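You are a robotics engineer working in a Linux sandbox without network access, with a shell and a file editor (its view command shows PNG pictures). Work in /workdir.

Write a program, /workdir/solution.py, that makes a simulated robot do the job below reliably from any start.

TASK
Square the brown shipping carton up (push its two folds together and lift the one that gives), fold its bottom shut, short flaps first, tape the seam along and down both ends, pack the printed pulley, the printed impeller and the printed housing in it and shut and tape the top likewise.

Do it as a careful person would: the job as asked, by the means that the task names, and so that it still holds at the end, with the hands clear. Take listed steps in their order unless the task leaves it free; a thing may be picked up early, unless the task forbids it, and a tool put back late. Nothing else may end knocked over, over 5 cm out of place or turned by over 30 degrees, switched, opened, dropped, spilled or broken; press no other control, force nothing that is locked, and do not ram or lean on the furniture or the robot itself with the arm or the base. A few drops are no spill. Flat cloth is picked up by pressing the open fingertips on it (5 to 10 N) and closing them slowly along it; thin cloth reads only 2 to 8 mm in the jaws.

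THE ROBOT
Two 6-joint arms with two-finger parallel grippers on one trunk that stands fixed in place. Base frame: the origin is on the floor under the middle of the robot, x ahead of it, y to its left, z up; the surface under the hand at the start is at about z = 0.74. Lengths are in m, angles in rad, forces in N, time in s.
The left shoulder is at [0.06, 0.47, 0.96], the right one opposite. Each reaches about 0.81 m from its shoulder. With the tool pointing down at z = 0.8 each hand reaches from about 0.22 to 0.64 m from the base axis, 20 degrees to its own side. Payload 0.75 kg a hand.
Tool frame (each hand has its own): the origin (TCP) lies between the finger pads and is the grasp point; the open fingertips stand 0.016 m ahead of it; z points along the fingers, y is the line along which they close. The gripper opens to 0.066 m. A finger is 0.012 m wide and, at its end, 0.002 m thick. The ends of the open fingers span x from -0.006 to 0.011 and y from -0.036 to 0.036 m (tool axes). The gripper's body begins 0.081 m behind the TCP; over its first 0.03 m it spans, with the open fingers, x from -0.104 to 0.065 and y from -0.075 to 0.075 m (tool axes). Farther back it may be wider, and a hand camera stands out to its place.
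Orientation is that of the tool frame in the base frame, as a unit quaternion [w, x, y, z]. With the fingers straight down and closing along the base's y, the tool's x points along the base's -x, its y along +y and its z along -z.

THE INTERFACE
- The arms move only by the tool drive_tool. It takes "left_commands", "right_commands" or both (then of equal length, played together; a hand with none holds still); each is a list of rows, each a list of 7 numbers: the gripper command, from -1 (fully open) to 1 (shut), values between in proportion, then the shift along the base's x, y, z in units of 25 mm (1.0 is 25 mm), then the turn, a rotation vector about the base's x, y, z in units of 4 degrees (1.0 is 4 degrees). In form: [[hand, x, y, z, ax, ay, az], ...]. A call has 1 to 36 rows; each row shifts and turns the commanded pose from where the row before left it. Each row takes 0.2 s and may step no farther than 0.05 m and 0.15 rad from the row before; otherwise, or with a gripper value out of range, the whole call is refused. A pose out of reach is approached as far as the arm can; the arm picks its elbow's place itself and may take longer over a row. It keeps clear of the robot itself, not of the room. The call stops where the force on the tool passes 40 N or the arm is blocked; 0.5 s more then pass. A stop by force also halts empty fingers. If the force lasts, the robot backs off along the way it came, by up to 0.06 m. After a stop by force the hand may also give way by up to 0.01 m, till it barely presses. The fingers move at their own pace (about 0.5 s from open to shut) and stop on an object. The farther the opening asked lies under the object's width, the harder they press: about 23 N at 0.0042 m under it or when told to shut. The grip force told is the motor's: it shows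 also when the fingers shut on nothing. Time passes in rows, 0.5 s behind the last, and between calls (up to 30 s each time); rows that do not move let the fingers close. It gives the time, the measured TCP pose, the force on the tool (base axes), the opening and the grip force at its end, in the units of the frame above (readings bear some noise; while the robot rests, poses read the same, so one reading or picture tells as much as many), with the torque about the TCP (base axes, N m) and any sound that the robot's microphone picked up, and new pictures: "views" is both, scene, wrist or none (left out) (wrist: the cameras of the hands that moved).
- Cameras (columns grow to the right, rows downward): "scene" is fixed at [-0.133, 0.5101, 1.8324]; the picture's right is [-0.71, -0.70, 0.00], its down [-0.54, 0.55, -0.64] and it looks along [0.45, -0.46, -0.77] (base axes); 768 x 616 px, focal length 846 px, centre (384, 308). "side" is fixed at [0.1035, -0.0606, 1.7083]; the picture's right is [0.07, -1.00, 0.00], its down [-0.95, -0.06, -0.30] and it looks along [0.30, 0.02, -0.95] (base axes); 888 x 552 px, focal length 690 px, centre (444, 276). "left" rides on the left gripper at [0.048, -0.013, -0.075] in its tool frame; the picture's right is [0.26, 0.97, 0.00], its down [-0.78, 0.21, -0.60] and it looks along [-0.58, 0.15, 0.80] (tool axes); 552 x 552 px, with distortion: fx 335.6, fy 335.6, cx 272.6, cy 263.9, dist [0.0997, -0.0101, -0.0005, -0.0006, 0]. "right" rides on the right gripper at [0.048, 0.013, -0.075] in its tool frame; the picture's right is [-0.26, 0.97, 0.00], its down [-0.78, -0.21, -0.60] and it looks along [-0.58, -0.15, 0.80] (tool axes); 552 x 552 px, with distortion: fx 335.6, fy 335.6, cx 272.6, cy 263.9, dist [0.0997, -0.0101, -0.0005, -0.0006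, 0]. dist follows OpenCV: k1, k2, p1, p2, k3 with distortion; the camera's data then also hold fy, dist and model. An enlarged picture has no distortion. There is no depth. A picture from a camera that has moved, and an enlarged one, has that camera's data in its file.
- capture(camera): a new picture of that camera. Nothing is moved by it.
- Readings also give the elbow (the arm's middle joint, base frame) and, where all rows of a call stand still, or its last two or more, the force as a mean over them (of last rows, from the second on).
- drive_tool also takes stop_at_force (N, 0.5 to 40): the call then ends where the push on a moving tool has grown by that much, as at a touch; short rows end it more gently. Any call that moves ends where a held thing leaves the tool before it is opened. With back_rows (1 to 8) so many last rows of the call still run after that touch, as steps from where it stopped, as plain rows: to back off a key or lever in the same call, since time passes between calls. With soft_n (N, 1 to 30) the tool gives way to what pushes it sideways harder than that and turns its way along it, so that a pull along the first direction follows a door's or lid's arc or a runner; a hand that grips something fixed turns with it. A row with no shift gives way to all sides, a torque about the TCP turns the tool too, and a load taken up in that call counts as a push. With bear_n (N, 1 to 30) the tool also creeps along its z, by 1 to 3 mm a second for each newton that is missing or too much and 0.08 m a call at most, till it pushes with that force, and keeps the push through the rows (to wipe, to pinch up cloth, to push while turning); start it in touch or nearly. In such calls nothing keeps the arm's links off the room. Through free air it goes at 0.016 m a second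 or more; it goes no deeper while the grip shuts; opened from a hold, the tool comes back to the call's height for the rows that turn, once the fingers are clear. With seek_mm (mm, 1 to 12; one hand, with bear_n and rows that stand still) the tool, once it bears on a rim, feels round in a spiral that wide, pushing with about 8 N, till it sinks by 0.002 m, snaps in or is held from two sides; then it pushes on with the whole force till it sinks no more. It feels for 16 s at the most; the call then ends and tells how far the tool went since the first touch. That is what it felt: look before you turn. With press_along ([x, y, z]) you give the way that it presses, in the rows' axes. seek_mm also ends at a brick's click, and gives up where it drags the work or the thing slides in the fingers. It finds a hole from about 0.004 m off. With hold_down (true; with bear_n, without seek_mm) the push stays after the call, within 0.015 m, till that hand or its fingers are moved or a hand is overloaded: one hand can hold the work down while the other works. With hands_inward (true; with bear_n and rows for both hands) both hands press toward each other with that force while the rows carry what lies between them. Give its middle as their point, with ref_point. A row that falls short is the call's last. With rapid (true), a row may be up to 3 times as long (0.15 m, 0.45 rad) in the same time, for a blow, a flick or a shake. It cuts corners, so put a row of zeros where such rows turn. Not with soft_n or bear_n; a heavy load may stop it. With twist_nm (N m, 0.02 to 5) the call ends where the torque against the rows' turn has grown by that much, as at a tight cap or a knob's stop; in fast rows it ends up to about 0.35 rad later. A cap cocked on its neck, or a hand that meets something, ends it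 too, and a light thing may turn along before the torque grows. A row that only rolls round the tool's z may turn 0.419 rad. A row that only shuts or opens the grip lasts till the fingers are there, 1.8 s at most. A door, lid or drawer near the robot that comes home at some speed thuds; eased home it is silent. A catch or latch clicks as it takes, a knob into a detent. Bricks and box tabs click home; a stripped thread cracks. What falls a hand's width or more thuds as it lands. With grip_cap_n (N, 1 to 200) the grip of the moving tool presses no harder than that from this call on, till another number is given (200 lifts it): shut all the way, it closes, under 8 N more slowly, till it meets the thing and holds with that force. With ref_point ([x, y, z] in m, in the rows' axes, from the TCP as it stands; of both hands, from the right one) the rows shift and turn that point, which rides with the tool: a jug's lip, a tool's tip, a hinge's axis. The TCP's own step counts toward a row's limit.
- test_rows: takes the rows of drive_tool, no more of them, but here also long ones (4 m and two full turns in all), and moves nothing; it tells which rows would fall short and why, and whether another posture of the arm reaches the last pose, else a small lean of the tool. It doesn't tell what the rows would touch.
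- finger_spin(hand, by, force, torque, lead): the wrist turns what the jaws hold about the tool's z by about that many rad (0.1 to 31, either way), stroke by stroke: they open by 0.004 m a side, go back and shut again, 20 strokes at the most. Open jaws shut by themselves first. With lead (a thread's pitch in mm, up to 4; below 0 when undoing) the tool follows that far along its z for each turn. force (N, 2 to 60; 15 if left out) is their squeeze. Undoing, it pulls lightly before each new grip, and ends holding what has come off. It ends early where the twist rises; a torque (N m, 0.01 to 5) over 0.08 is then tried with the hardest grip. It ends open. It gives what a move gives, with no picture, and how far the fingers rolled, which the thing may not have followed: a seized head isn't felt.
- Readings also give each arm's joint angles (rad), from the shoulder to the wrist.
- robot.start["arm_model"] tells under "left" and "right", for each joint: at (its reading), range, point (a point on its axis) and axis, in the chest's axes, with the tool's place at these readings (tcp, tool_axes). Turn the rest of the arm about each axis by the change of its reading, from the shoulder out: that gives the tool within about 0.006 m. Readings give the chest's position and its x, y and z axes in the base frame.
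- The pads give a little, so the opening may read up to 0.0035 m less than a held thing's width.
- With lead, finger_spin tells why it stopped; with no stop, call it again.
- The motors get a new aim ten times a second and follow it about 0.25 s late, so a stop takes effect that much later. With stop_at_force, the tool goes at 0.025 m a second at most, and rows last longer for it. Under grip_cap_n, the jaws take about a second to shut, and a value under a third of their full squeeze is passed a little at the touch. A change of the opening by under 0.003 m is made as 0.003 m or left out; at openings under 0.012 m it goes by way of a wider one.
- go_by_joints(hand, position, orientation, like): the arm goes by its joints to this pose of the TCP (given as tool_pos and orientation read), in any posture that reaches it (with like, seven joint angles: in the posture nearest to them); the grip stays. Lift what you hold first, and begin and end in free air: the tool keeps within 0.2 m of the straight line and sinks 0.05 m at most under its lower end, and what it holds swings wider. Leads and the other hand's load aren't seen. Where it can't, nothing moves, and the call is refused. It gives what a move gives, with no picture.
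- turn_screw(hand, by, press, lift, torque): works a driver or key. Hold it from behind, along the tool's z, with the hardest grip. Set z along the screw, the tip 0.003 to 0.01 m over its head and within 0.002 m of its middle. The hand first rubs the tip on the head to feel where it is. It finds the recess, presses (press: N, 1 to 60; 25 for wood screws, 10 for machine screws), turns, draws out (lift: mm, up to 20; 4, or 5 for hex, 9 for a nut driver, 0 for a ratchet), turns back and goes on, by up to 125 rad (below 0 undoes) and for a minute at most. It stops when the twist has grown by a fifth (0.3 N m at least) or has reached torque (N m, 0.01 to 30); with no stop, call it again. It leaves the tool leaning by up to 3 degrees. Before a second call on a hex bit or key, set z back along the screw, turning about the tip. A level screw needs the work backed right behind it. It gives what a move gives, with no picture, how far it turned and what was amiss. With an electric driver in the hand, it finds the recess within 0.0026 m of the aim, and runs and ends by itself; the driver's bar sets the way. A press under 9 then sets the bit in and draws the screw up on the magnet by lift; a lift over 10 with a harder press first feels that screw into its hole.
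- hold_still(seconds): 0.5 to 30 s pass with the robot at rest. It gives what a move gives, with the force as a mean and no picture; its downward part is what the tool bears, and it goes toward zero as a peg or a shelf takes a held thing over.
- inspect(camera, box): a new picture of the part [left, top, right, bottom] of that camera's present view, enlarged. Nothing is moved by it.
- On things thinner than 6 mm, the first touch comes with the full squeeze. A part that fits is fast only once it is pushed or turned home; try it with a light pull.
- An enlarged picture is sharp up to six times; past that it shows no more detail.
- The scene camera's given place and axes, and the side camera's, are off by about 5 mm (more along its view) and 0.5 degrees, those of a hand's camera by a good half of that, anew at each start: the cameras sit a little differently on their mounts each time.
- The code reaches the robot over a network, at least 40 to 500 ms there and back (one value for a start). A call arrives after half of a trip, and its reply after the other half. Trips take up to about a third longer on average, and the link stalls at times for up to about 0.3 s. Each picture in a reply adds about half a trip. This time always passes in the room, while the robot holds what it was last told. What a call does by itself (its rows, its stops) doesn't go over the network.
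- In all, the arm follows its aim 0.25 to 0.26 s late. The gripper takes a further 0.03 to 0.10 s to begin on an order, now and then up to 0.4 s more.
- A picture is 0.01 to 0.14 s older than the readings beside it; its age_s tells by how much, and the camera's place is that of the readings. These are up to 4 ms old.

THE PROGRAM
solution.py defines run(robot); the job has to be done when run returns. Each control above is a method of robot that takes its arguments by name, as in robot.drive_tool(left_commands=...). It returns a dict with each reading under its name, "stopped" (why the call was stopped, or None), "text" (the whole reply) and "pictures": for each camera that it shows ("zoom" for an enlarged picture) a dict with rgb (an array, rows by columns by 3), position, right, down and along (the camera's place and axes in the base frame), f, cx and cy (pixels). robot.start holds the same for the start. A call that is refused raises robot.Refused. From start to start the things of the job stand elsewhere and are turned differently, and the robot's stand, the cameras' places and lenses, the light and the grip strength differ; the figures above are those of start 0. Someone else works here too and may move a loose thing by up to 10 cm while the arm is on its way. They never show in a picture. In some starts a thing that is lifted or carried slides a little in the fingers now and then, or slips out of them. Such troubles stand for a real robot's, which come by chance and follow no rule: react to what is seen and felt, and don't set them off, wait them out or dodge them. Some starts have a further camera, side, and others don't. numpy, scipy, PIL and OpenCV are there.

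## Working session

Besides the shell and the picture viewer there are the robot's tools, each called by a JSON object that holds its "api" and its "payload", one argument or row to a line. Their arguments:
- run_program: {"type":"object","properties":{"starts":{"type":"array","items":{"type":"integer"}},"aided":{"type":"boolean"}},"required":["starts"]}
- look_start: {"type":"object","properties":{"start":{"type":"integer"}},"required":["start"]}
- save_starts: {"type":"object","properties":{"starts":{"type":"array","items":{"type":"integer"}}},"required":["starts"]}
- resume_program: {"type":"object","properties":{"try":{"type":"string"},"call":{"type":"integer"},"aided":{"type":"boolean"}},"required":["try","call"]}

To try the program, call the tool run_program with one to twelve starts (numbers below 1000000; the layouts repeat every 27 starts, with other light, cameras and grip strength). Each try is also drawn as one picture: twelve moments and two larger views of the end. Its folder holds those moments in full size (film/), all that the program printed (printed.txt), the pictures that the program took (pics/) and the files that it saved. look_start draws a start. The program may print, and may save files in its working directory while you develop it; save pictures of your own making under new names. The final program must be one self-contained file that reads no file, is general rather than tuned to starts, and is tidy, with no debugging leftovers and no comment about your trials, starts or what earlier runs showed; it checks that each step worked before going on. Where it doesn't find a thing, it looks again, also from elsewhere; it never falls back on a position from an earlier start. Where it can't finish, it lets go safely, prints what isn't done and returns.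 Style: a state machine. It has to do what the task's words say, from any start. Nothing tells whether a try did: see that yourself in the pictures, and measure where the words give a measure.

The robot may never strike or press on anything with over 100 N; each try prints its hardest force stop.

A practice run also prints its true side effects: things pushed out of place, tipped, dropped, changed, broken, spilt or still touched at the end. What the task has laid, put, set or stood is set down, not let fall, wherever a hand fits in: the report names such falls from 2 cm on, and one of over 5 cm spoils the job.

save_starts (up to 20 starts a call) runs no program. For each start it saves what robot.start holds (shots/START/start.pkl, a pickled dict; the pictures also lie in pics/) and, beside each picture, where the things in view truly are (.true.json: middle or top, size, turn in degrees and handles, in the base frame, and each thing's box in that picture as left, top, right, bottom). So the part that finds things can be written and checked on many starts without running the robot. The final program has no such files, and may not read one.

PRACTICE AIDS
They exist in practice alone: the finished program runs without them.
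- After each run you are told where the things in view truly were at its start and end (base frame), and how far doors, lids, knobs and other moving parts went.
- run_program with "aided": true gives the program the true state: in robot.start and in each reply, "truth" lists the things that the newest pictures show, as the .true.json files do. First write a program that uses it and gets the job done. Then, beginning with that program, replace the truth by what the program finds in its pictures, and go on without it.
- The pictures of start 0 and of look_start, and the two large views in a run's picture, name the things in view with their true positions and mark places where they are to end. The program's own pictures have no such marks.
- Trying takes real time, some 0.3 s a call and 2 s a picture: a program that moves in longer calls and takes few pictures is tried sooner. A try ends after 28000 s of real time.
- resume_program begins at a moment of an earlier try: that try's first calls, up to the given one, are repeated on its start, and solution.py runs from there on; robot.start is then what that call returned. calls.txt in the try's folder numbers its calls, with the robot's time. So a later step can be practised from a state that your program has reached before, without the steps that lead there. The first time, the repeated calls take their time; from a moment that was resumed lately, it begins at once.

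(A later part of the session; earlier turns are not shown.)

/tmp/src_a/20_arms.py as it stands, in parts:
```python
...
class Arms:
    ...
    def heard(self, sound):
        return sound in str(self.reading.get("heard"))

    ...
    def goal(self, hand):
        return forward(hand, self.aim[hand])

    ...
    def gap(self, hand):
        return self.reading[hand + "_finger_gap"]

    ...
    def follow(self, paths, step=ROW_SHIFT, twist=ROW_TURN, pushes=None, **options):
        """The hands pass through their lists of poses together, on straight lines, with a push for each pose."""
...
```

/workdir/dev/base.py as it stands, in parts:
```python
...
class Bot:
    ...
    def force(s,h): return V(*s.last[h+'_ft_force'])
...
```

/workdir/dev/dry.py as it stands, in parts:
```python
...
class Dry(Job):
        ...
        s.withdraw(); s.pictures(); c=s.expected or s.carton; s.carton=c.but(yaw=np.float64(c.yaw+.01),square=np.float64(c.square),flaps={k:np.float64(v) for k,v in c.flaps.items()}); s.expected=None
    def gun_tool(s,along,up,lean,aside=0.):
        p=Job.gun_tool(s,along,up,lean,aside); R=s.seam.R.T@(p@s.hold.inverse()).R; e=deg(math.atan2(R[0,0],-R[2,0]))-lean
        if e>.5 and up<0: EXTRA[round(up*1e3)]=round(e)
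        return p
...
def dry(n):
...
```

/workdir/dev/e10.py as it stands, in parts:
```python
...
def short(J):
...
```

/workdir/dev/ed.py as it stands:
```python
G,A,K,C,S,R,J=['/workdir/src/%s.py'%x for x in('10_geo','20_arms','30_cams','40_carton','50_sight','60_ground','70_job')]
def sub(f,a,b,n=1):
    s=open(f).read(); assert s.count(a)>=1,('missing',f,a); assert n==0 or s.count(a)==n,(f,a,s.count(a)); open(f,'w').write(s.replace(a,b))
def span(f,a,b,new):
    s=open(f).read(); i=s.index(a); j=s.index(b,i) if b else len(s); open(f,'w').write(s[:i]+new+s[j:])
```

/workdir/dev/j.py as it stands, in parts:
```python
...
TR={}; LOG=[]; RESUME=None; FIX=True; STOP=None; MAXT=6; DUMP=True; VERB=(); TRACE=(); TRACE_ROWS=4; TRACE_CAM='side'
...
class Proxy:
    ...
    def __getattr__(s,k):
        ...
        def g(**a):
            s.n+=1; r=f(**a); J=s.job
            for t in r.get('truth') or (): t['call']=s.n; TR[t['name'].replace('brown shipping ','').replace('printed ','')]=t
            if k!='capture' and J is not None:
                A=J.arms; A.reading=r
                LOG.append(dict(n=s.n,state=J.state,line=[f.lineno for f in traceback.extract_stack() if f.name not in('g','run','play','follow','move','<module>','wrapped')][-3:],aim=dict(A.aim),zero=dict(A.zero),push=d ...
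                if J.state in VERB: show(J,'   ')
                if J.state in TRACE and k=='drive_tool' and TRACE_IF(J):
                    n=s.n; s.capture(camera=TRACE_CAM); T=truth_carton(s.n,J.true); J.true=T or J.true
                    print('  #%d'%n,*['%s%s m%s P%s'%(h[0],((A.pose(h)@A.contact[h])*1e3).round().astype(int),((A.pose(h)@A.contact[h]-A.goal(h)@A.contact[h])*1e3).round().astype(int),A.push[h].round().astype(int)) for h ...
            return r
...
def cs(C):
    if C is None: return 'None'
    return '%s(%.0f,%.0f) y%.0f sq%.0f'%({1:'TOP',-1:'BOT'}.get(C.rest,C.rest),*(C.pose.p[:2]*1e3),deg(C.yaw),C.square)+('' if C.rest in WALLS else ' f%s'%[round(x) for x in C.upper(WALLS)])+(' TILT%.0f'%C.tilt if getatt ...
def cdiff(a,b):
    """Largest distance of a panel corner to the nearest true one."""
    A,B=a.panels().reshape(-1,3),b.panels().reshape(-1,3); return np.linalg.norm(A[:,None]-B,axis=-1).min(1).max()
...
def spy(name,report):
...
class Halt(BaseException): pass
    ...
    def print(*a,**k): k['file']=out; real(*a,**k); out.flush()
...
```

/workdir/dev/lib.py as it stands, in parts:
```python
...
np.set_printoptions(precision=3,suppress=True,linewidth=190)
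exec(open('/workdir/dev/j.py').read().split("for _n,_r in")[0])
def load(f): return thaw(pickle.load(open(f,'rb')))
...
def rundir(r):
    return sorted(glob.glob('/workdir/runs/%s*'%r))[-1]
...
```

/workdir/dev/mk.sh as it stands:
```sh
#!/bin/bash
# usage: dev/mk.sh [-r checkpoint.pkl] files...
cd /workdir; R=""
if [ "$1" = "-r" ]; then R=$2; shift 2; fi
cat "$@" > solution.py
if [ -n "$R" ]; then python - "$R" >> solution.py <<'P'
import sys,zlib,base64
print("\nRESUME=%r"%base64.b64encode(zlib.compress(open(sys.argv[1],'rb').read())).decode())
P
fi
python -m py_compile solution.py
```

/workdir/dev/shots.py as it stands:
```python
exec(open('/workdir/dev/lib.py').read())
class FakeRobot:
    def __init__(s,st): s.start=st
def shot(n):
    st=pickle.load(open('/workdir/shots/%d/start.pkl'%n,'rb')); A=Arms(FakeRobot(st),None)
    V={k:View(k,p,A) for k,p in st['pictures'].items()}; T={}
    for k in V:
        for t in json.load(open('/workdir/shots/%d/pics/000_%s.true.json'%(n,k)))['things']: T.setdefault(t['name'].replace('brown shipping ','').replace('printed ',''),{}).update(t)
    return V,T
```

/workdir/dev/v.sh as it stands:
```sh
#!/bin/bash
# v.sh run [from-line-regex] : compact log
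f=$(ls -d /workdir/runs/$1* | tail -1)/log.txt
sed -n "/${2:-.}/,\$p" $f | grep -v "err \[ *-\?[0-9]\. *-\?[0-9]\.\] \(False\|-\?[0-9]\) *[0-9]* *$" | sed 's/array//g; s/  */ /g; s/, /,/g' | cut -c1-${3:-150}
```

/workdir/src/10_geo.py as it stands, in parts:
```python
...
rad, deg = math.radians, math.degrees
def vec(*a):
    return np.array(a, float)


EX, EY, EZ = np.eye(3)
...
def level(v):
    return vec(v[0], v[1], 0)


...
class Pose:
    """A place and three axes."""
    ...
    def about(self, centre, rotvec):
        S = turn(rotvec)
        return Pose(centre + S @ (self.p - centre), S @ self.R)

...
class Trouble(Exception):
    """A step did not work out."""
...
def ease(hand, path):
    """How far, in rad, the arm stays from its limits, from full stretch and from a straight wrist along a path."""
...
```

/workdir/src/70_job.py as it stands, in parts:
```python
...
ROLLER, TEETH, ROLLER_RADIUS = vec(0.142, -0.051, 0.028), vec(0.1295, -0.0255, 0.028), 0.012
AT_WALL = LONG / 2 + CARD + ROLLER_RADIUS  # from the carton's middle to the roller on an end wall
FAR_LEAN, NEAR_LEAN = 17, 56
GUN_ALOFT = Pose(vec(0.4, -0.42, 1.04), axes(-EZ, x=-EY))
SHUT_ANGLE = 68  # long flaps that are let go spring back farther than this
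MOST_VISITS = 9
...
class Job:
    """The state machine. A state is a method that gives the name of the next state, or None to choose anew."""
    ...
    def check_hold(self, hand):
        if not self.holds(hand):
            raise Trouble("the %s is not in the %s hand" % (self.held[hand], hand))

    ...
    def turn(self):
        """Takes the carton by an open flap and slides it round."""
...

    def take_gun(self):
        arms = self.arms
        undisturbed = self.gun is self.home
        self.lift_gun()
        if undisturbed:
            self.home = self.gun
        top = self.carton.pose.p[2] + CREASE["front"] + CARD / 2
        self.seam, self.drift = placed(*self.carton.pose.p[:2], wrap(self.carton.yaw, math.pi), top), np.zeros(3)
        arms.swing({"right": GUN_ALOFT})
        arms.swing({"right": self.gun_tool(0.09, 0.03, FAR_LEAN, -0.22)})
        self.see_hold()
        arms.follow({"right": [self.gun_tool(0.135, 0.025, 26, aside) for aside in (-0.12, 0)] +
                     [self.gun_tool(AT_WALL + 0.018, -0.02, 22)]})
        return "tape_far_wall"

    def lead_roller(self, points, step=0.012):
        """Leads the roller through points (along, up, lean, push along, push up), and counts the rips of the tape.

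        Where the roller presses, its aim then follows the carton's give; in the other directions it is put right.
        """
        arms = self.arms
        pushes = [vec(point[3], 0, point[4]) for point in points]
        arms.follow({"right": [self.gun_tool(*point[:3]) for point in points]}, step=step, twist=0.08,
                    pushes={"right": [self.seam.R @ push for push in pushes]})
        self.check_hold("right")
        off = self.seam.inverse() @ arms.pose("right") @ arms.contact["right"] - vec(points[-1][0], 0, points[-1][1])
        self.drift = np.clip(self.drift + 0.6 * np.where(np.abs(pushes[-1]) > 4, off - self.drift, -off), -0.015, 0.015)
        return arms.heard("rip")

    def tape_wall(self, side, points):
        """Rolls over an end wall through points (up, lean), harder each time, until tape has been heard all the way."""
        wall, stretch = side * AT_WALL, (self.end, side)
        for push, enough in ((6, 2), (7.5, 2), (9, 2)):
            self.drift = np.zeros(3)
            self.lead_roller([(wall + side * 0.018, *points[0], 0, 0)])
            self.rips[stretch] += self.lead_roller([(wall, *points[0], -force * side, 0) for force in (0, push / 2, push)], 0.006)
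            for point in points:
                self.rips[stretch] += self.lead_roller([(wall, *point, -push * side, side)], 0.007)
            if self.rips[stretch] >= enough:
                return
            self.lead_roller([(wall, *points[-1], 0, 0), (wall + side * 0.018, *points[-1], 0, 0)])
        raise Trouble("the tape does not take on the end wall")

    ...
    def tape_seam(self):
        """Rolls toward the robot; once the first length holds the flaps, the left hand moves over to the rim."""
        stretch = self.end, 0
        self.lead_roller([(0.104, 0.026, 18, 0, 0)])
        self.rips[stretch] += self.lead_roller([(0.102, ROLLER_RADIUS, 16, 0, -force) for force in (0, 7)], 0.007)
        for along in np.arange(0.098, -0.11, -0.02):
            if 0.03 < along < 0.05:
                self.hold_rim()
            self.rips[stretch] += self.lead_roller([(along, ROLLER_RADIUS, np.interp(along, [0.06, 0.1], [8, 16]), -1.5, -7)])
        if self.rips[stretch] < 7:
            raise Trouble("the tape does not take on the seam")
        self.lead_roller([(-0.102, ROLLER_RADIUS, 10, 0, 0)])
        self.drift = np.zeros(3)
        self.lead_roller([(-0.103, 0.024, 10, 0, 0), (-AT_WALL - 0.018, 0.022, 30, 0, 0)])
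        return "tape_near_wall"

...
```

```bash
cd /workdir && dev/v.sh 055 . 190
```

```text
>take_gun #290 t=529
 gun #294 (([ 423.,-488.]),6.9) | true ([0.424,-0.485,0.769],8.0,0)
 gun #299 (([ 419.,-491.]),1.1) | true ([0.424,-0.485,0.769],8.0,0)
 hold #311 dip 44.9 [-53.5 -18.5 20.7]
>tape_far_wall #312 t=574
 #314 l[340 -41 922] m[ 0 3 -1] P[ 0 0 -16] r[468 -30 856] m[-22 5 -7] P[-6 0 0] BOT(362,-37) y2 sq88 f[90,92,90,92] 
 #316 l[336 -43 923] m[-4 1 0] P[ 0 0 -16] r[465 -30 860] m[-13 8 -6] P[-6 0 1] BOT(360,-39) y1 sq88 f[90,92,90,92] 
 #318 l[335 -44 923] m[-5 1 0] P[ 0 0 -16] r[463 -35 872] m[-10 6 -5] P[-6 0 1] BOT(359,-40) y1 sq88 f[90,92,90,92] 
 #320 l[334 -44 922] m[-6 0 0] P[ 0 0 -16] r[462 -35 882] m[-11 5 -5] P[-6 0 1] BOT(358,-39) y1 sq88 f[90,92,90,92] 
 #322 l[334 -44 921] m[-7 0 -2] P[ 0 0 -16] r[458 -32 891] m[-15 8 -5] P[-6 0 1] BOT(356,-39) y2 sq88 f[90,92,90,92] 
 #324 l[333 -44 921] m[-7 0 -2] P[ 0 0 -16] r[455 -32 901] m[-18 10 -5] P[-6 0 1] BOT(356,-39) y2 sq88 f[90,92,90,92] rip
 #328 l[334 -44 921] m[-7 0 -2] P[ 0 0 -16] r[459 -23 856] m[-31 12 -7] P[-7 0 0] BOT(356,-39) y2 sq88 f[90,92,90,92] 
 #330 l[326 -48 921] m[-14 -4 -2] P[ 0 0 -16] r[452 -29 861] m[-21 13 -5] P[-7 0 1] BOT(349,-43) y1 sq88 f[90,92,90,92] 
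 #332 l[326 -48 921] m[-14 -4 -2] P[ 0 0 -16] r[451 -32 872] m[-22 14 -4] P[-7 0 1] BOT(349,-43) y1 sq88 f[90,92,90,92] 
 #334 l[326 -48 921] m[-14 -4 -2] P[ 0 0 -16] r[451 -35 880] m[-23 13 -5] P[-7 0 1] BOT(349,-44) y1 sq88 f[90,92,90,92] 
 #336 l[326 -48 921] m[-14 -4 -2] P[ 0 0 -16] r[449 -35 890] m[-24 13 -6] P[-7 0 1] BOT(349,-44) y1 sq88 f[90,92,90,92] 
 #338 l[326 -48 921] m[-14 -4 -2] P[ 0 0 -16] r[447 -33 904] m[-27 15 -3] P[-7 0 1] BOT(349,-43) y1 sq88 f[90,92,90,92] rip
 #340 l[326 -48 921] m[-14 -4 -2] P[ 0 0 -16] r[493 -32 944] m[ 3 3 -1] P[0 0 2] BOT(349,-43) y1 sq88 f[90,92,90,92] 
>tape_seam #341 t=608
 #343 l[326 -48 921] m[-14 -4 -2] P[ 0 0 -16] r[473 -50 920] m[ 7 -12 -13] P[ 0 0 -7] BOT(349,-43) y1 sq88 f[90,92,90,92] 
 #345 l[326 -48 921] m[-14 -4 -2] P[ 0 0 -16] r[463 -45 906] m[ 6 -16 -19] P[-1 0 -7] BOT(349,-43) y1 sq88 f[90,92,90,92] 
 #347 l[326 -48 921] m[-14 -4 -2] P[ 0 0 -16] r[450 -40 903] m[ 15 -17 -13] P[-1 0 -7] BOT(349,-43) y1 sq88 f[90,92,90,92] rip
 #349 l[325 -49 921] m[-15 -5 -2] P[ 0 0 -16] r[440 -39 903] m[ 30 -18 -13] P[-1 0 -7] BOT(347,-45) y0 sq88 f[90,92,90,92] 
 #351 l[329 -55 933] m[-11 -11 11] P[0 0 0] r[421 -36 902] m[ 11 -15 -14] P[-1 0 -7] BOT(332,-48) y2 sq91 f[80,92,79,92] 
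 #353 l[322 -30 954] m[-8 -5 1] P[0 0 0] r[404 -27 901] m[ -6 -6 -16] P[-1 0 -7] BOT(298,-29) y2 sq87 f[60,91,65,92] 
 #355 l[359 26 955] m[-3 -4 6] P[0 0 0] r[408 -29 901] m[ -2 -8 -15] P[-1 0 -7] BOT(306,37) y-23 sq92 f[59,91,53,92] TILT4 
 #357 l[359 18 929] m[-3 -3 5] P[0 0 0] r[407 -30 902] m[ -3 -8 -14] P[-1 0 -7] BOT(307,39) y-24 sq92 f[87,91,53,92] TILT4 
 #359 l[360 24 920] m[-2 4 -5] P[ 0 0 -20] r[406 -29 902] m[ -4 -8 -15] P[-1 0 -7] BOT(309,47) y-24 sq91 f[90,92,53,93] 
 #361 l[360 23 920] m[-2 3 0] P[ 0 0 -20] r[406 -29 902] m[ -4 -8 -15] P[-1 0 -7] BOT(308,46) y-25 sq91 f[90,92,53,93] 
 #363 l[360 23 921] m[-2 2 1] P[ 0 0 -20] r[399 -37 897] m[ 13 -16 -19] P[-1 0 -7] BOT(308,46) y-24 sq91 f[91,93,53,95] 
 #365 l[360 22 920] m[-2 2 0] P[ 0 0 -20] r[392 -43 903] m[ 25 -21 -14] P[-1 0 -7] BOT(307,45) y-24 sq91 f[91,95,46,98] 
 #367 l[360 22 920] m[-2 2 0] P[ 0 0 -20] r[387 -49 909] m[ 41 -26 -7] P[-1 0 -7] BOT(307,45) y-24 sq91 f[91,96,38,98] 
 #369 l[359 21 920] m[-2 1 0] P[ 0 0 -20] r[356 -37 914] m[ 30 -14 -2] P[-1 0 -7] BOT(307,45) y-25 sq91 f[91,96,25,98] 
 #371 l[359 21 920] m[-2 1 0] P[ 0 0 -20] r[345 -40 919] m[ 40 -16 3] P[-1 0 -7] BOT(307,45) y-24 sq91 f[91,96,17,98] 
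 #373 l[359 21 920] m[-2 1 0] P[ 0 0 -20] r[315 -36 922] m[ 30 -12 4] P[-1 0 -7] BOT(307,45) y-24 sq91 f[91,96,8,99] 
tape_seam: the gun is not in the right hand
 find #389 BOT(309,60) y-23 sq92 f[52,92,30,92] | true BOT(305,64) y-22 sq92 f[54,92,33,92] d8 
>turn #389 t=666
 find #403 BOT(334,-20) y-10 sq88 f[47,92,-20,92] | true BOT(324,-36) y-10 sq87 f[43,91,40,92] TILT22 d59 MISSEEN
>turn #403 t=694
 find #417 BOT(321,39) y1 sq87 f[52,91,39,92] | true BOT(317,44) y1 sq87 f[53,91,40,92] d9 
>turn #417 t=722
 find #431 BOT(348,-28) y1 sq87 f[52,91,40,92] | true BOT(344,-23) y2 sq87 f[54,91,39,92] d9 
>fold_long #431 t=750
 fit #453 BOT(344,-28) y1 sq89 f[88,90,86,90] | true BOT(343,-23) y2 sq88 f[90,91,90,92] d9 
>take_gun #453 t=792
 gun #457 (([ 427.,-679.]),161.7) | true ([0.5,0.042,0.769],100.0,180)
 gun #462 (([ 429.,-658.]),-64.6) | true ([0.5,0.042,0.769],100.0,180)
 gun #467 (([ 428.,-754.]),106.1) | true False
 gun #472 None | true False
take_gun: the gun is not in the right hand
>return_gun #488 t=849
 gun #492 (([ 426.,-713.]),58.8) | true ([0.5,0.042,0.769],100.0,180)
 gun #497 None | true ([0.5,0.042,0.769],100.0,180)
return_gun: the gun is not in the right hand
>return_gun #510 t=882
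 gun #514 (([ 428.,-715.]),60.0) | true ([0.5,0.042,0.769],100.0,180)
 gun #519 None | true ([0.5,0.042,0.769],100.0,180)
return_gun: the gun is not in the right hand
>return_gun #534 t=918
 gun #538 (([ 428.,-713.]),56.6) | true ([0.5,0.042,0.769],100.0,180)
 gun #543 None | true ([0.5,0.042,0.769],100.0,180)
return_gun: the gun is not in the right hand
>return_gun #558 t=954
 gun #562 (([ 433.,-715.]),60.0) | true ([0.5,0.042,0.769],100.0,180)
 gun #567 None | true ([0.5,0.042,0.769],100.0,180)
return_gun: the gun is not in the right hand
HALT
END #582 t=991 cpu=146
```

```bash
cd /workdir && ls runs/055_start123/pics | sed -n 20,40p; export OMP_NUM_THREADS=1; python - <<'E'
exec(open('/workdir/dev/lib.py').read())
L=pickle.load(open(rundir('055')+'/log.pkl','rb'))
for l in L:
    if 303<=l['n']<=347:
        r=l['r']; print(l['n'],'gap %.1f f %.1f'%(r['right_finger_gap']*1e3,r['right_finger_force']),l['push']['right'].round(1),r['right_ft_force'],r['right_moment'],r['left_ft_force'])
E
```

```text
359_side.png
361_side.json
361_side.png
363_side.json
363_side.png
365_side.json
365_side.png
367_side.json
367_side.png
369_side.json
369_side.png
373_side.json
373_side.png
375_side.json
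375_side.png
377_side.json
377_side.png
379_side.json
379_side.png
382_side.json
382_side.png
303 gap 49.9 f 0.1 [0. 0. 0.] [-0.5, -1.5, 2.2] [0.02, -0.07, 0.07] [3.2, -1.7, 20.0]
304 gap 49.9 f 0.0 [0. 0. 0.] [0.9, -1.3, 3.7] [-0.03, 0.06, -0.01] [2.1, 0.1, 20.3]
305 gap 21.8 f 23.7 [0. 0. 0.] [-2.8, -1.3, 1.9] [0.03, -0.31, 0.13] [2.6, 0.4, 20.3]
306 gap 22.1 f 11.4 [0. 0. 0.] [-9.3, 1.1, -3.3] [-0.14, 0.17, 0.14] [1.7, -0.3, 19.2]
307 gap 21.8 f 23.4 [0. 0. 0.] [1.0, -1.3, -9.4] [-0.07, 0.15, 0.02] [2.4, 0.0, 20.7]
308 gap 21.8 f 23.8 [0. 0. 0.] [4.6, 0.2, -6.7] [0.26, -0.01, -0.1] [2.9, -0.3, 20.2]
309 gap 21.8 f 23.9 [0. 0. 0.] [-0.4, -1.0, -8.7] [-0.1, 0.34, 0.01] [2.5, -0.4, 20.9]
312 gap 21.8 f 23.6 [0. 0. 0.] [-11.7, -9.0, -8.6] [0.0, 0.2, -0.1] [2.8, -0.6, 21.5]
313 gap 21.8 f 23.4 [0. 0. 0.] [-15.3, -11.4, -9.4] [-0.04, -0.08, 0.0] [2.0, -0.3, 20.7]
314 gap 23.4 f 23.8 [-6.  -0.2  0. ] [10.2, 1.9, -6.9] [-0.19, -1.04, -0.18] [2.3, -0.5, 20.8]
316 gap 23.0 f 24.0 [-6.  -0.2  1. ] [24.8, 13.4, -1.9] [-0.01, -0.87, -0.18] [-0.1, 0.5, 22.2]
318 gap 23.0 f 23.9 [-6.  -0.2  1. ] [23.1, 12.1, -3.5] [0.13, -1.06, -0.11] [0.3, 0.7, 21.7]
320 gap 23.4 f 24.2 [-6.  -0.2  1. ] [23.1, 10.3, -1.2] [0.19, -0.83, -0.13] [0.1, 0.7, 21.3]
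322 gap 23.4 f 24.2 [-6.  -0.2  1. ] [20.3, 10.6, -1.6] [0.12, -0.83, -0.05] [0.6, 0.9, 22.0]
324 gap 23.7 f 24.0 [-6.  -0.2  1. ] [20.0, 10.7, -1.9] [0.3, -0.99, -0.07] [1.0, 1.4, 22.0]
326 gap 21.8 f 23.8 [0. 0. 0.] [-13.5, -8.9, -10.1] [0.06, 0.18, -0.16] [0.5, 1.4, 21.8]
327 gap 21.8 f 24.2 [0. 0. 0.] [-15.6, -10.8, -9.6] [-0.04, -0.03, -0.02] [0.5, 0.9, 21.5]
328 gap 23.0 f 24.3 [-7.5 -0.2  0. ] [21.5, 10.0, -1.9] [-0.18, -1.1, -0.09] [0.2, 1.2, 22.0]
330 gap 23.4 f 23.7 [-7.5 -0.2  1. ] [25.0, 13.4, -2.9] [-0.08, -1.14, -0.14] [-1.0, -1.1, 22.1]
332 gap 23.4 f 23.8 [-7.5 -0.2  1. ] [23.1, 10.8, -3.6] [0.43, -1.16, -0.11] [-1.2, -0.5, 21.2]
334 gap 23.4 f 24.2 [-7.5 -0.2  1. ] [22.9, 10.7, -2.2] [0.19, -0.79, -0.17] [-1.5, -0.8, 22.3]
336 gap 23.4 f 23.6 [-7.5 -0.2  1. ] [21.5, 10.2, -2.2] [0.14, -0.87, -0.03] [-1.1, 0.1, 21.9]
338 gap 23.7 f 24.1 [-7.5 -0.2  1. ] [8.1, 0.0, -11.4] [0.24, -1.07, 0.05] [-0.5, 0.6, 21.4]
340 gap 21.8 f 23.5 [0. 0. 2.] [2.5, 0.7, -9.5] [0.15, 0.1, 0.04] [-1.2, -0.2, 21.1]
342 gap 21.8 f 23.9 [0. 0. 0.] [-12.5, -9.5, -12.5] [0.0, -0.02, 0.0] [-1.2, 0.3, 21.8]
343 gap 21.8 f 23.9 [ 0.  0. -7.] [3.5, 0.7, -1.5] [0.23, -0.3, 0.06] [-1.4, -0.5, 22.4]
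345 gap 22.1 f 24.1 [-1.5 -0.  -7. ] [7.4, 1.7, -0.3] [-0.29, -0.72, 0.15] [-2.4, 0.1, 21.6]
347 gap 23.0 f 24.0 [-1.5 -0.  -7. ] [-5.8, -10.1, -9.6] [0.04, -1.24, 0.09] [-2.6, 0.0, 22.0]
```

```bash
cd /workdir && ls runs/055_start123/pics | grep -c . ; ls runs/055_start123/pics | head -20 | tr '\n' ' '; ls runs/055_start123 | head -50 | tr '\n' ' '; cat runs/055_start123/pics/359_side.json | head -c 600; python - <<'E'
import pickle
d=pickle.load(open('/workdir/runs/055_start123/hold_311.pkl','rb'))
print(d['TR'].get('blue tape gun'))
E
```

```text
202
334_side.json 334_side.png 336_right.json 336_right.png 337_scene.json 337_scene.png 338_side.json 338_side.png 341_right.json 341_right.png 342_scene.json 342_scene.png 343_side.json 343_side.png 354_scene.json 354_scene.png 355_side.json 355_side.png 359_side.json 359_side.png calls.txt cfind_389.pkl cfind_403.pkl cfind_417.pkl cfind_431.pkl cfit_453.pkl cfollow_392.pkl cfollow_406.pkl cfollow_420.pkl cfollow_434.pkl ck_290_take_gun.pkl ck_312_tape_far_wall.pkl ck_341_tape_seam.pkl ck_384_choose.pkl ck_389_turn.pkl ck_398_choose.pkl ck_403_turn.pkl ck_412_choose.pkl ck_417_turn.pkl ck_426_choose.pkl ck_431_fold_long.pkl ck_453_take_gun.pkl ck_488_choose.pkl ck_488_return_gun.pkl ck_510_choose.pkl ck_510_return_gun.pkl ck_534_choose.pkl ck_534_return_gun.pkl ck_558_choose.pkl ck_558_return_gun.pkl ck_582_choose.pkl film film.png gun_294.pkl gun_299.pkl gun_457.pkl gun_462.pkl gun_467.pkl gun_472.pkl gun_492.pkl gun_497.pkl gun_514.pkl gun_519.pkl gun_538.pkl gun_543.pkl gun_562.pkl gun_567.pkl hold_311.pkl log.pkl log.txt {"position": [0.0775, -0.0283, 1.75], "right": [-0.0073, -1.0, 0.0], "down": [-0.9523, 0.007, -0.3052], "along": [0.3052, -0.0022, -0.9523], "f": 686.4, "cx": 444.0, "cy": 276.0, "age_s": 0.021}{'name':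 'blue tape gun', 'centre': [0.465, -0.256, 1.098], 'size': [0.307, 0.125, 0.058], 'yaw': 3.0, 'tilt': 90, 'foot_top_z': [0.933, 1.263], 'handles': [[0.422, -0.259, 1.182]], 'call': 311}
```

```bash
cd /workdir && export OMP_NUM_THREADS=1 && cat > /tmp/e3.py <<'E'
exec(open('/workdir/dev/ed.py').read())
sub(J,'''FAR_LEAN, NEAR_LEAN = 17, 56
''','''FAR_LEAN, NEAR_LEAN = 17, 56
GRIP_STIFFNESS = 10.0  # N m a rad, against the gun prying the fingers apart
''')
span(J,'    def gun_tool(','    def take_gun(','''    def gun_tool(self, along, up, lean, push=(0, 0, 0), aside=0.0):
        """The hand's pose for the roller so far along the seam and above it, while the roller pushes with that force.

        The gun leans toward the robot by so many degrees, or by more where the arm is too short.
        """
        for extra in range(0, 21, 2):
            R = turn(-EY * rad(lean + extra)) @ np.column_stack([-EZ, EX, -EY])
            roller = vec(along, aside, up) + self.drift
            pose = Pose(roller - R @ ROLLER, R) @ self.hold
            pose = self.seam @ pose.about(pose.p, EY * np.cross(roller - pose.p, push)[1] / GRIP_STIFFNESS)
            if ease("right", [pose]) > -0.02:
                return pose
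        raise Trouble("the seam is out of reach")

''')
sub(J,'self.gun_tool(0.09, 0.03, FAR_LEAN, -0.22)','self.gun_tool(0.09, 0.03, FAR_LEAN, aside=-0.22)')
sub(J,'self.gun_tool(0.135, 0.025, 26, aside)','self.gun_tool(0.135, 0.025, 26, aside=aside)')
span(J,'    def lead_roller(','    def tape_wall(','''    def lead_roller(self, points, step=0.012):
        """Leads the roller through points (along, up, lean, push along, push up), and counts the rips of the tape.

        The left hand pushes against it, and tells how the carton moves. Where the roller bears down, its aim follows
        the carton's give; where it does not push, its aim is put right.
        """
        arms, pushes = self.arms, [vec(point[3], 0, point[4]) for point in points]
        holding, down = arms.pose("left").p, arms.push["left"] * EZ
        arms.follow({"right": [self.gun_tool(*point[:3], push) for point, push in zip(points, pushes)], "left": [arms.goal("left")]},
                    pushes={"right": [self.seam.R @ push for push in pushes],
                            "left": [down - 0.6 * self.seam.R @ level(push) for push in pushes]}, step=step, twist=0.08)
        self.check_hold("right")
        self.seam += level(arms.pose("left").p - holding)
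        off = (arms.pose("right") @ arms.contact["right"] - arms.goal("right") @ arms.contact["right"]) @ self.seam.R
        free = np.abs(pushes[-1]) < 2
        self.drift = np.clip(np.where(free, 0.4 * self.drift - 0.6 * off, (self.drift + 0.6 * off) * EZ), -0.015, 0.015)
        return arms.heard("rip")

''')
sub(J,'for push, enough in ((6, 2), (7.5, 2), (9, 2)):','for push, enough in ((5.5, 2), (6.5, 2), (7.5, 2)):')
sub(J,'''        self.lead_roller([(0.104, 0.026, 18, 0, 0)])
        self.rips[stretch] += self.lead_roller([(0.102, ROLLER_RADIUS, 16, 0, -force) for force in (0, 7)], 0.007)
        for along in np.arange(0.098, -0.11, -0.02):
''','''        self.lead_roller([(0.099, 0.026, 18, 0, 0)])
        self.rips[stretch] += self.lead_roller([(0.098, ROLLER_RADIUS, 16, 0, -force) for force in (0, 7)], 0.007)
        for along in np.linspace(0.098, -0.098, 11):
            if self.drift[2] < -0.01:
                raise Trouble("the roller has left the top of the carton")
''')
sub(J,'self.lead_roller([(-0.102, ROLLER_RADIUS, 10, 0, 0)])','self.lead_roller([(-0.098, ROLLER_RADIUS, 10, 0, 0)])')
D='/workdir/dev/j.py'
sub(D,"cs(T),r.get('heard') or '')","cs(T),gs(s.n),r.get('heard') or '')")
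sub(D,"def cdiff(","""def gs(n):
    t=TR.get('blue tape gun')
    if not t or t['call']<n or not 45<t['tilt']<135: return ''
    h=np.array(t['handles'][0]); d=t['centre']-h; l=math.atan2(d[0],-d[2])-rad(11.25); u=vec(math.sin(l),0,-math.cos(l)); v=vec(math.cos(l),0,math.sin(l))
    p=(h+.235*u-.0325*v+EY*d[1]*2.5)*1e3
    return 'GUN l%.0f t%d [%.0f %.0f %.0f] g%.1f'%(deg(l),t['tilt'],p[0],p[1],t['foot_top_z'][0]*1e3,spy.job.arms.gap('right')*1e3)
def cdiff(""")
sub('/workdir/dev/dry.py','def gun_tool(s,along,up,lean,aside=0.):\n        p=Job.gun_tool(s,along,up,lean,aside);','def gun_tool(s,along,up,lean,push=(0,0,0),aside=0.):\n        p=Job.gun_tool(s,along,up,lean,push,aside);')
E
python /tmp/e3.py; python dev/dry.py 9; cat > dev/x.py <<'E'
TRACE=('tape_far_wall','tape_seam','tape_near_wall','cut'); TRACE_ROWS=36; MAXT=1
TRACE_IF=lambda J: True
STOP=lambda J,name: name=='roll'
E
dev/mk.sh -r runs/055_start123/ck_312_tape_far_wall.pkl src/*.py dev/j.py dev/x.py; sed -n 305,316p runs/055_start123/calls.txt | cut -c1-100
```

```text
-- 9 The carton is packed and taped shut.
extra lean {-14: 3, -25: 3, -36: 3, -47: 3, -57: 3} t=854 mid 0.375 shelf 0.34 edge 0.19 depth 0.55 clear lay .. pack pack pack ..
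   tape_far_wall2 {'ground': 0.006}
   tape_seam2 {'q5': 0.259}
305 555.6 s drive_tool
306 558.6 s drive_tool
307 560.7 s drive_tool
308 568.3 s drive_tool
309 570.5 s drive_tool
310 570.9 s capture
311 571.6 s capture
312 574.5 s drive_tool
313 576.4 s drive_tool
314 578.4 s drive_tool
315 578.9 s capture
316 580.5 s drive_tool
```

{"api": "resume_program", "payload": {
  "try": "055_start123",
  "call": 312,
  "aided": true
}}

```text
start 123: the program ran to its end; ended at 646 s after 64 calls; force stops 0; side effects: order gun is still touched; picture: runs/056_start123/film.png
truly, at the start (base frame, m): brown shipping carton middle [0.37, -0.095, 0.742], turned -90.0 degrees; printed pulley middle [0.282, 0.121, 0.755], turned -2.0 degrees; brown shipping carton inside top [0.325, -0.095, 0.818], turned -90.0 degrees; printed impeller middle [0.585, 0.117, 0.754], turned 124.0 degrees; printed housing middle [0.429, 0.256, 0.757], turned -140.0 degrees; brown shipping carton back wall middle [0.37, -0.245, 0.751], turned to 178.0 degrees (shut 90.0, open 0.0); brown shipping carton right wall middle [0.37, -0.28, 0.744], turned to 2.0 degrees (shut 90.0, open 0.0); brown shipping carton back bottom flap middle [0.281, -0.245, 0.751], turned to 0.0 degrees (shut 90.0, open 0.0); brown shipping carton back top flap middle [0.459, -0.245, 0.751], turned to 0.0 degrees (shut 90.0, open 0.0); brown shipping carton right bottom flap middle [0.285, -0.28, 0.744], turned to -0.0 degrees (shut 90.0, open 0.0); brown shipping carton right top flap middle [0.455, -0.28, 0.744], turned to -0.0 degrees (shut 90.0, open 0.0); brown shipping carton left wall middle [0.37, -0.06, 0.748], turned to 2.0 degrees (shut 90.0, open 0.0); brown shipping carton front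 bottom flap middle [0.281, -0.095, 0.742], turned to 0.0 degrees (shut 90.0, open 0.0); brown shipping carton front top flap middle [0.459, -0.095, 0.742], turned to 0.0 degrees (shut 90.0, open 0.0); brown shipping carton left bottom flap middle [0.285, -0.06, 0.748], turned to 0.0 degrees (shut 90.0, open 0.0); brown shipping carton left top flap middle [0.455, -0.06, 0.748], turned to 0.0 degrees (shut 90.0, open 0.0)
truly, at the end (base frame, m): brown shipping carton middle [0.344, 0.037, 0.866], turned 178.0 degrees; printed pulley middle [0.249, 0.347, 0.755], turned 43.0 degrees; brown shipping carton inside top [0.341, -0.039, 0.911], turned 178.0 degrees; printed impeller middle [0.312, 0.437, 0.754], turned 64.0 degrees; printed housing middle [0.343, 0.345, 0.757], turned -74.0 degrees; brown shipping carton back bottom flap middle [0.333, -0.085, 0.94], turned to 53.3 degrees (shut 90.0, open 0.0); brown shipping carton front bottom flap middle [0.343, 0.007, 0.94], turned to 53.3 degrees (shut 90.0, open 0.0); brown shipping carton right bottom flap middle [0.264, -0.038, 0.912], turned to 92.3 degrees (shut 90.0, open 0.0); blue tape gun middle [0.502, -0.068, 1.051], turned 6.0 degrees; brown shipping carton left bottom flap middle [0.412, -0.041, 0.912], turned to 91.6 degrees (shut 90.0, open 0.0); brown shipping carton right wall middle [0.226, -0.035, 0.866], turned to 87.4 degrees (shut 90.0, open 0.0); brown shipping carton back wall middle [0.332, -0.116, 0.866], turned to 92.6 degrees (shut 90.0, open 0.0); brown shipping carton left wall middle [0.45, -0.044, 0.866], turned to 87.4 degrees (shut 90.0, open 0.0); brown shipping carton right top flap middle [0.226, -0.035, 0.782], turned to 0.0 degrees (shut 90.0, open 0.0); brown shipping carton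 back top flap middle [0.332, -0.115, 0.778], turned to 0.7 degrees (shut 90.0, open 0.0); brown shipping carton left top flap middle [0.45, -0.044, 0.782], turned to 0.0 degrees (shut 90.0, open 0.0)
truly, parts that move: brown shipping carton back wall turns from 90 (shut) to 0 (open) degrees: 178 at the start, 92.4 to 178 on the way, 92.6 at the end; brown shipping carton right wall turns from 90 (shut) to 0 (open) degrees: 2 at the start, 2 to 87.7 on the way, 87.4 at the end; brown shipping carton back bottom flap turns from 90 (shut) to 0 (open) degrees: 0 at the start, 0 to 90.2 on the way, 53.3 at the end; brown shipping carton back top flap turns from 90 (shut) to 0 (open) degrees: 0 at the start, -1.4 to 1.1 on the way, 0.7 at the end; brown shipping carton right bottom flap turns from 90 (shut) to 0 (open) degrees: -0 at the start, -0 to 92.5 on the way, 92.3 at the end; brown shipping carton right top flap turns from 90 (shut) to 0 (open) degrees: -0 at the start, -0 to -0 on the way, 0 at the end; brown shipping carton left wall turns from 90 (shut) to 0 (open) degrees: 2 at the start, 2 to 87.7 on the way, 87.4 at the end; brown shipping carton front bottom flap turns from 90 (shut) to 0 (open) degrees: 0 at the start, 0 to 90.4 on the way, 53.3 at the end
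END choose #376 t=646 troubles 1
```

```bash
cd /workdir; dev/v.sh 056 . 190 | sed 's/sq8[0-9] f\[9[0-9],9[0-9],9[0-9],9[0-9]\]//; s/\[ /[/g'
```

```text
>tape_far_wall #312 t=574
 #313 l[340 -42 922] m[0 3 -1] P[0 0 -16] r[504 -32 860] m[-3 2 -1] P[0 0 0] BOT(362,-37) y2  GUN l10 t92 [499 -17 842] g21.8 
 #315 l[340 -43 922] m[-1 2 -1] P[3 0 -16] r[459 -26 867] m[-9 10 4] P[-5 0 0] BOT(362,-38) y2  GUN l10 t91 [486 -18 846] g24.0 
 #317 l[339 -43 922] m[-1 2 -1] P[3 0 -16] r[459 -32 864] m[-7 11 5] P[-5 0 1] BOT(362,-38) y2  GUN l11 t91 [488 -24 842] g24.0 
 #319 l[337 -44 922] m[-3 1 -1] P[3 0 -16] r[457 -37 865] m[-9 8 -3] P[-5 0 1] BOT(360,-39) y1  GUN l11 t91 [486 -31 844] g24.3 
 #321 l[337 -44 921] m[-3 1 -2] P[3 0 -16] r[457 -43 876] m[-8 3 -5] P[-5 0 1] BOT(360,-39) y1  GUN l13 t90 [484 -37 857] g24.3 
 #323 l[337 -44 921] m[-3 1 -2] P[3 0 -16] r[456 -41 885] m[-9 1 -8] P[-5 0 1] BOT(360,-39) y1  GUN l15 t89 [487 -35 867] g24.3 
 #325 l[337 -43 921] m[-3 1 -2] P[3 0 -16] r[454 -32 904] m[-11 8 -2] P[-5 0 1] BOT(360,-39) y1  GUN l16 t88 [483 -26 886] g24.6 rip
 #327 l[337 -43 921] m[-3 1 -1] P[0 0 -16] r[501 -40 904] m[-2 2 0] P[0 0 0] BOT(360,-39) y1  GUN l16 t90 [501 -33 884] g21.8 
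 #329 l[337 -43 921] m[-3 1 -1] P[0 0 -16] r[500 -32 860] m[-3 4 -1] P[0 0 0] BOT(360,-39) y1  GUN l10 t90 [499 -26 839] g21.8 snap
 #331 l[337 -44 921] m[-4 1 -2] P[4 0 -16] r[453 -30 869] m[-9 9 6] P[-6 0 0] BOT(360,-39) y1  GUN l10 t89 [485 -31 843] g24.6 
 #333 l[337 -44 921] m[-3 1 -1] P[4 0 -16] r[451 -29 869] m[-8 14 10] P[-6 0 1] BOT(360,-39) y1  GUN l10 t90 [485 -31 843] g25.0 
 #335 l[335 -45 921] m[-6 -1 -1] P[4 0 -16] r[449 -34 869] m[-11 14 4] P[-6 0 1] BOT(357,-41) y-1  GUN l11 t89 [483 -36 843] g25.0 
 #337 l[333 -46 921] m[-7 -1 -2] P[4 0 -16] r[447 -45 873] m[-11 6 -2] P[-6 0 1] BOT(356,-43) y-1  GUN l13 t88 [484 -47 849] g25.0 
 #339 l[333 -46 921] m[-7 -1 -2] P[4 0 -16] r[445 -44 884] m[-12 4 -6] P[-6 0 1] BOT(355,-43) y-1  GUN l15 t86 [482 -46 861] g25.3 
 #341 l[333 -45 921] m[-7 -1 -2] P[4 0 -16] r[440 -37 901] m[-17 9 -2] P[-6 0 1] BOT(356,-42) y-1  GUN l17 t84 [480 -43 878] g25.9 
 #343 l[333 -45 922] m[-7 0 -1] P[0 0 -16] r[496 -43 903] m[-3 2 -1] P[0 0 0] BOT(356,-41) y-1  GUN l17 t88 [501 -40 877] g21.8 
 #345 l[334 -45 922] m[-6 0 -1] P[0 0 -16] r[495 -34 860] m[-4 3 -1] P[0 0 0] BOT(356,-41) y-1  GUN l11 t89 [499 -31 834] g21.8 
 #347 l[333 -45 921] m[-7 0 -2] P[4 0 -16] r[442 -30 869] m[-13 10 5] P[-7 0 0] BOT(355,-42) y-2  GUN l10 t88 [483 -35 837] g25.6 
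 #349 l[333 -45 921] m[-7 0 -2] P[4 0 -16] r[435 -30 868] m[-17 14 8] P[-7 0 1] BOT(355,-42) y-2  GUN l12 t86 [484 -36 836] g27.2 
 #351 l[332 -46 921] m[-9 -1 -2] P[4 0 -16] r[433 -35 868] m[-20 15 2] P[-7 0 1] BOT(353,-43) y-3  GUN l12 t85 [482 -42 836] g27.2 
 #353 l[332 -46 921] m[-9 -1 -2] P[4 0 -16] r[432 -43 876] m[-19 10 -1] P[-7 0 1] BOT(353,-43) y-3  GUN l14 t84 [483 -50 846] g27.2 
 #355 l[332 -45 921] m[-9 -1 -2] P[4 0 -16] r[430 -42 887] m[-21 9 -2] P[-7 0 1] BOT(353,-43) y-3  GUN l16 t84 [481 -50 858] g27.2 
 #357 l[332 -45 921] m[-9 -1 -2] P[4 0 -16] r[429 -40 899] m[-22 9 -2] P[-7 0 1] BOT(353,-43) y-3  GUN l17 t83 [479 -45 872] g27.2 
 #359 l[332 -46 921] m[-9 -2 -2] P[0 0 -16] r[494 -46 901] m[-4 2 -2] P[0 0 0] BOT(353,-44) y-3  GUN l16 t88 [499 -39 869] g20.5 
tape_far_wall: the tape does not take on the end wall
 #361 l[332 -47 922] m[-9 -2 -1] P[0 0 -16] r[496 -46 901] m[-3 2 -2] P[0 0 0] BOT(353,-44) y-3  GUN l17 t88 [503 -39 870] g20.5 
 #363 l[331 -46 921] m[-9 -2 -2] P[0 0 -16] r[487 -66 915] m[-2 1 -6] P[0 0 0] BOT(353,-44) y-3  GUN l16 t88 [492 -59 882] g20.5 
 #365 l[331 -46 921] m[-9 -2 -2] P[0 0 -16] r[486 -66 914] m[-3 1 -7] P[0 0 0] BOT(353,-44) y-3  GUN l16 t88 [492 -59 883] g20.5 
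 #368 l[336 -51 931] m[-5 -6 8] P[0 0 0] r[487 -66 916] m[-2 1 -5] P[0 0 0] BOT(357,-48) y-3 sq87 f[81,92,81,92] GUN l16 t88 [493 -59 883] g20.5 
 #370 l[337 -51 934] m[-4 -7 11] P[0 0 0] r[487 -66 916] m[-2 1 -5] P[0 0 0] BOT(358,-49) y-3 sq87 f[77,92,77,92] GUN l16 t88 [493 -59 884] g20.5 
 #372 l[317 -41 946] m[2 2 -1] P[0 0 0] r[488 -66 916] m[-2 1 -4] P[0 0 0] BOT(339,-41) y-2 sq87 f[62,92,66,92] GUN l16 t88 [493 -59 884] g20.5 
 #374 l[314 -44 984] m[-1 -1 -3] P[0 0 0] r[488 -66 916] m[-2 1 -4] P[0 0 0] BOT(338,-39) y-2 sq87 f[53,92,53,92] GUN l16 t88 [493 -59 885] g20.5 
HALT
END #376 t=646 cpu=110
```

View /workdir/runs/056_start123/film.png

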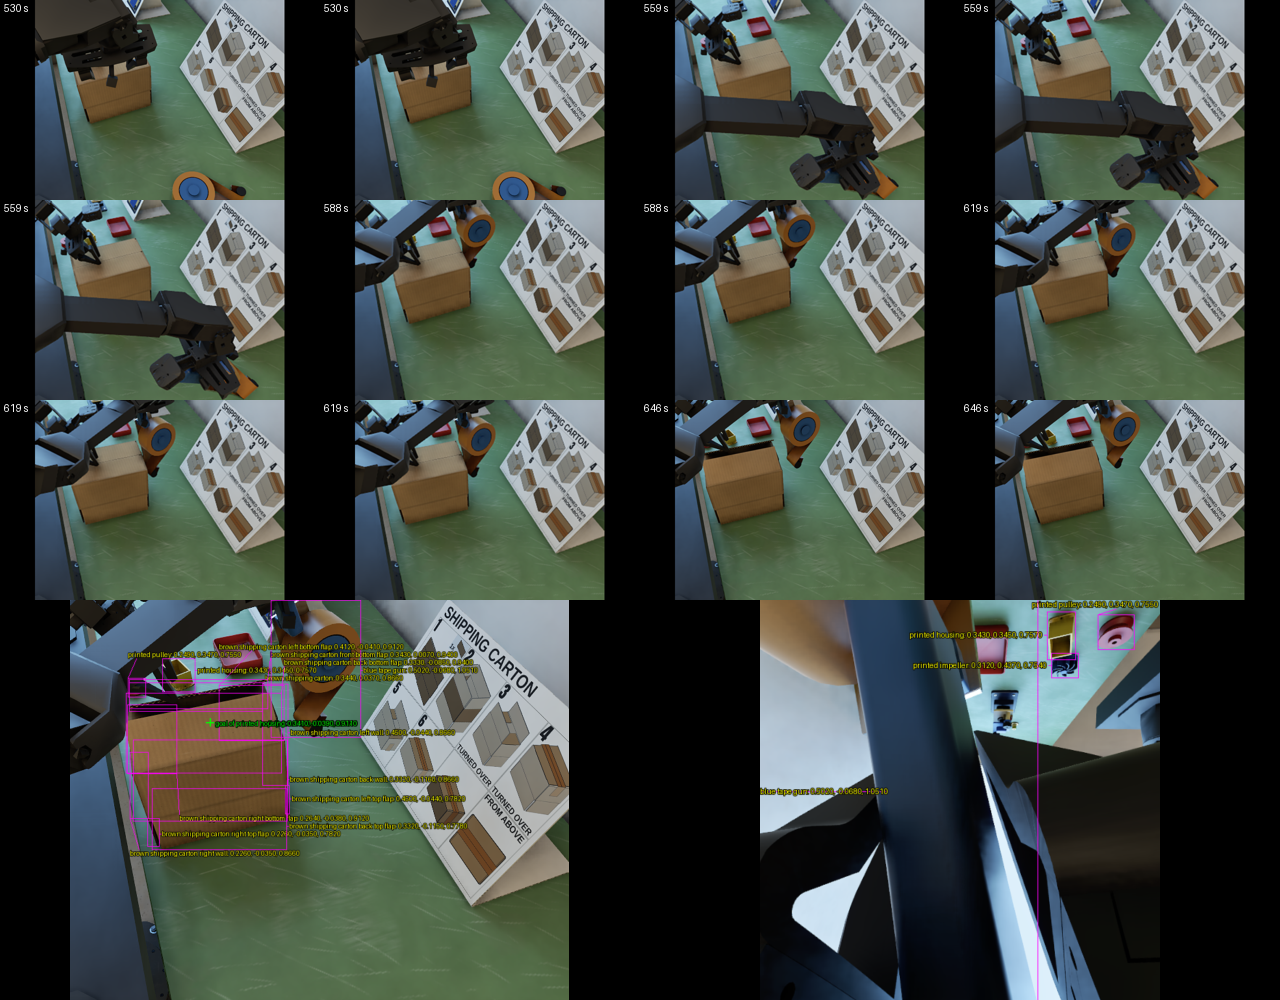

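```bash
cd /workdir && grep -n "def peering" -A12 src/30_cams.py; sed -n 1,95p src/30_cams.py
```

```text
228:def peering(hand, target, azimuth, dip, distance):
229-    """A pose from which the hand's camera sees the target clear of the fingers. The angles are in degrees."""
230-    R = leaning(heading(rad(azimuth)), dip + 21)
231-    return Pose(target - R @ (unit(vec(-0.36, 0.09 * SIDE[hand], 0.93)) * distance + vec(0.048, 0, -0.075)), R)
232-
233-
234-def lookouts(hand, target, cameras, distance=0.42):
235-    """Poses from which to peer at a target, first those that leave the fixed cameras' view of it free."""
236-    found = []
237-    for swing, dip in itertools.product((0, 20, 40, 60, -20), (45, 35, 57)):
238-        pose = peering(hand, target, -SIDE[hand] * (90 - swing), dip, distance)
239-        if ease(hand, [pose]) > 0.1:
240-            _, elbow, wrist = links(hand, inverse(hand, pose))
# ----------------------------------------------------------------- cameras

COLOURS = {  # lowest and highest hue in degrees, least saturation
    "table": (75, 203, 0.15), "brown": (15, 55, 0.1), "red": (-70, 10, 0.2), "yellow": (37, 72, 0.42),
    "navy": (214, 250, 0.52), "orange": (22, 39, 0.42), "blue": (205, 224, 0.45)}


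class View:
    """One picture, freed of its distortion, with its camera's lens and true pose."""

    def __init__(self, name, picture, arms, edge=0.0):
        self.name, self.rgb, self.layers, self.edge = name, np.ascontiguousarray(picture["rgb"]), {}, edge
        self.robot = [solid for hand in HANDS for solid in arm_solids(hand, arms.joints(hand), arms.gap(hand))]
        self.focal = vec(picture["f"], picture.get("fy") or picture["f"])
        self.centre = vec(picture["cx"], picture["cy"]) - 0.5
        self.size = np.array(self.rgb.shape[1::-1])
        if picture.get("dist") is not None:
            lens = np.vstack([np.column_stack([np.diag(self.focal), self.centre]), EZ])
            self.rgb = cv2.undistort(self.rgb, lens, np.asarray(picture["dist"], float))
        R = np.column_stack([picture[key] for key in ("right", "down", "along")])
        self.pose = self.told = Pose(picture["position"], Rotation.from_matrix(R).as_matrix())
        self.joints = {hand: arms.told_joints(hand) for hand in HANDS}
        if name in HANDS:
            self.mount = arms.told_pose(name).inverse() @ self.told

    def correct(self, zero, errors):
        """Puts the camera where it truly is, given the joints' zero errors and the mounts' errors."""
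        error = errors.get(self.name, np.zeros(6))
        base = self.told
        if self.name in HANDS:
            base = forward(self.name, self.joints[self.name] + zero[self.name]) @ self.mount
        self.pose = base @ Pose(error[:3], turn(error[3:]))
        return self

    def pixel(self, points):
        """Where points show; those behind the camera land far outside."""
        d = (np.asarray(points, float) - self.pose.p) @ self.pose.R
        px = d[..., :2] / np.maximum(d[..., 2:], 0.01) * self.focal + self.centre
        return np.where(d[..., 2:] > 0.01, np.clip(px, -1e4, 1e4), -1e4)

    def ray(self, pixels):
        n = (np.asarray(pixels, float) - self.centre) / self.focal
        return np.concatenate([n, np.ones(n.shape[:-1] + (1,))], -1) @ self.pose.R.T

    def sample(self, image, points, blend=cv2.INTER_LINEAR):
        """The image's values at a grid of points; zero outside the picture."""
        px = self.pixel(points).astype(np.float32)
        return cv2.remap(image, px[..., 0], px[..., 1], blend)

    def mask(self, colour):
        """1 where the picture has that colour, else 0."""
        if colour not in self.layers:
            smooth = cv2.GaussianBlur(self.rgb.astype(np.float32), (0, 0), 0.8)
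            hue, saturation, value = cv2.split(cv2.cvtColor(smooth, cv2.COLOR_RGB2HSV))
            low, high, least = COLOURS[colour]
            fits = ((hue - low) % 360 < high - low) & (saturation > least) & (saturation * value > 9)
            if colour == "brown":  # in a strong light card looks grey, which can be told only against the table
                x, y = self.backdrop()
                fits |= (saturation < 0.15) & (value > 85) & (x > 0.27) & (x < 0.57) & (np.abs(y) < 0.6)
            self.layers[colour] = fits.astype(np.float32)
        return self.layers[colour]

    def backdrop(self):
        """For each pixel the x and y at which its ray meets the table's plane."""
        rays = self.ray(np.stack(np.meshgrid(*map(np.arange, self.size)), -1))
        return np.moveaxis(self.pose.p + rays * (TABLE - self.pose.p[2]) / np.minimum(rays[..., 2:], -1e-3), -1, 0)[:2]

    def clear(self):
        """0 where the robot's own arms are in the picture, else 1."""
        clear = np.ones(self.size[::-1], np.float32)
        for solid in self.robot:
            window, mask = self.outline([solid], 4)
            clear[window] *= 1 - cv2.dilate(mask, box_kernel(9))
        return clear

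    def evidence(self, colour):
        """How much each pixel speaks for a thing of that colour: the table rules it out, anything else may hide it."""
        if ("for", colour) not in self.layers:
            doubt, seen = 0.15, self.mask(colour)
            if colour == "brown":  # the floor in front of the table may be brown too
                doubt, seen = 0.03, seen * np.where(self.backdrop()[0] > self.edge, 1, 0.05).astype(np.float32)
            self.layers["for", colour] = (1 + doubt) * seen - (1 - doubt) * self.mask("table") * self.clear() - doubt
        return self.layers["for", colour]

    def slopes(self):
        """The products xx, xy and yy of the picture's slopes in colour."""
        if "slopes" not in self.layers:
            light = cv2.GaussianBlur(np.log(self.rgb.astype(np.float32) + 25), (0, 0), 1.2)
            x, y = (cv2.Sobel(light, -1, k, 1 - k, scale=1 / 8) for k in (1, 0))
            products = np.stack([(a * b).mean(-1) for a, b in ((x, x), (x, y), (y, y))], -1)
            self.layers["slopes"] = products * self.clear()[..., None]
        return self.layers["slopes"]

    def outline(self, solids, margin=0):
        """The pixels that some convex solids cover, as a window of the picture and a mask in it."""
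```

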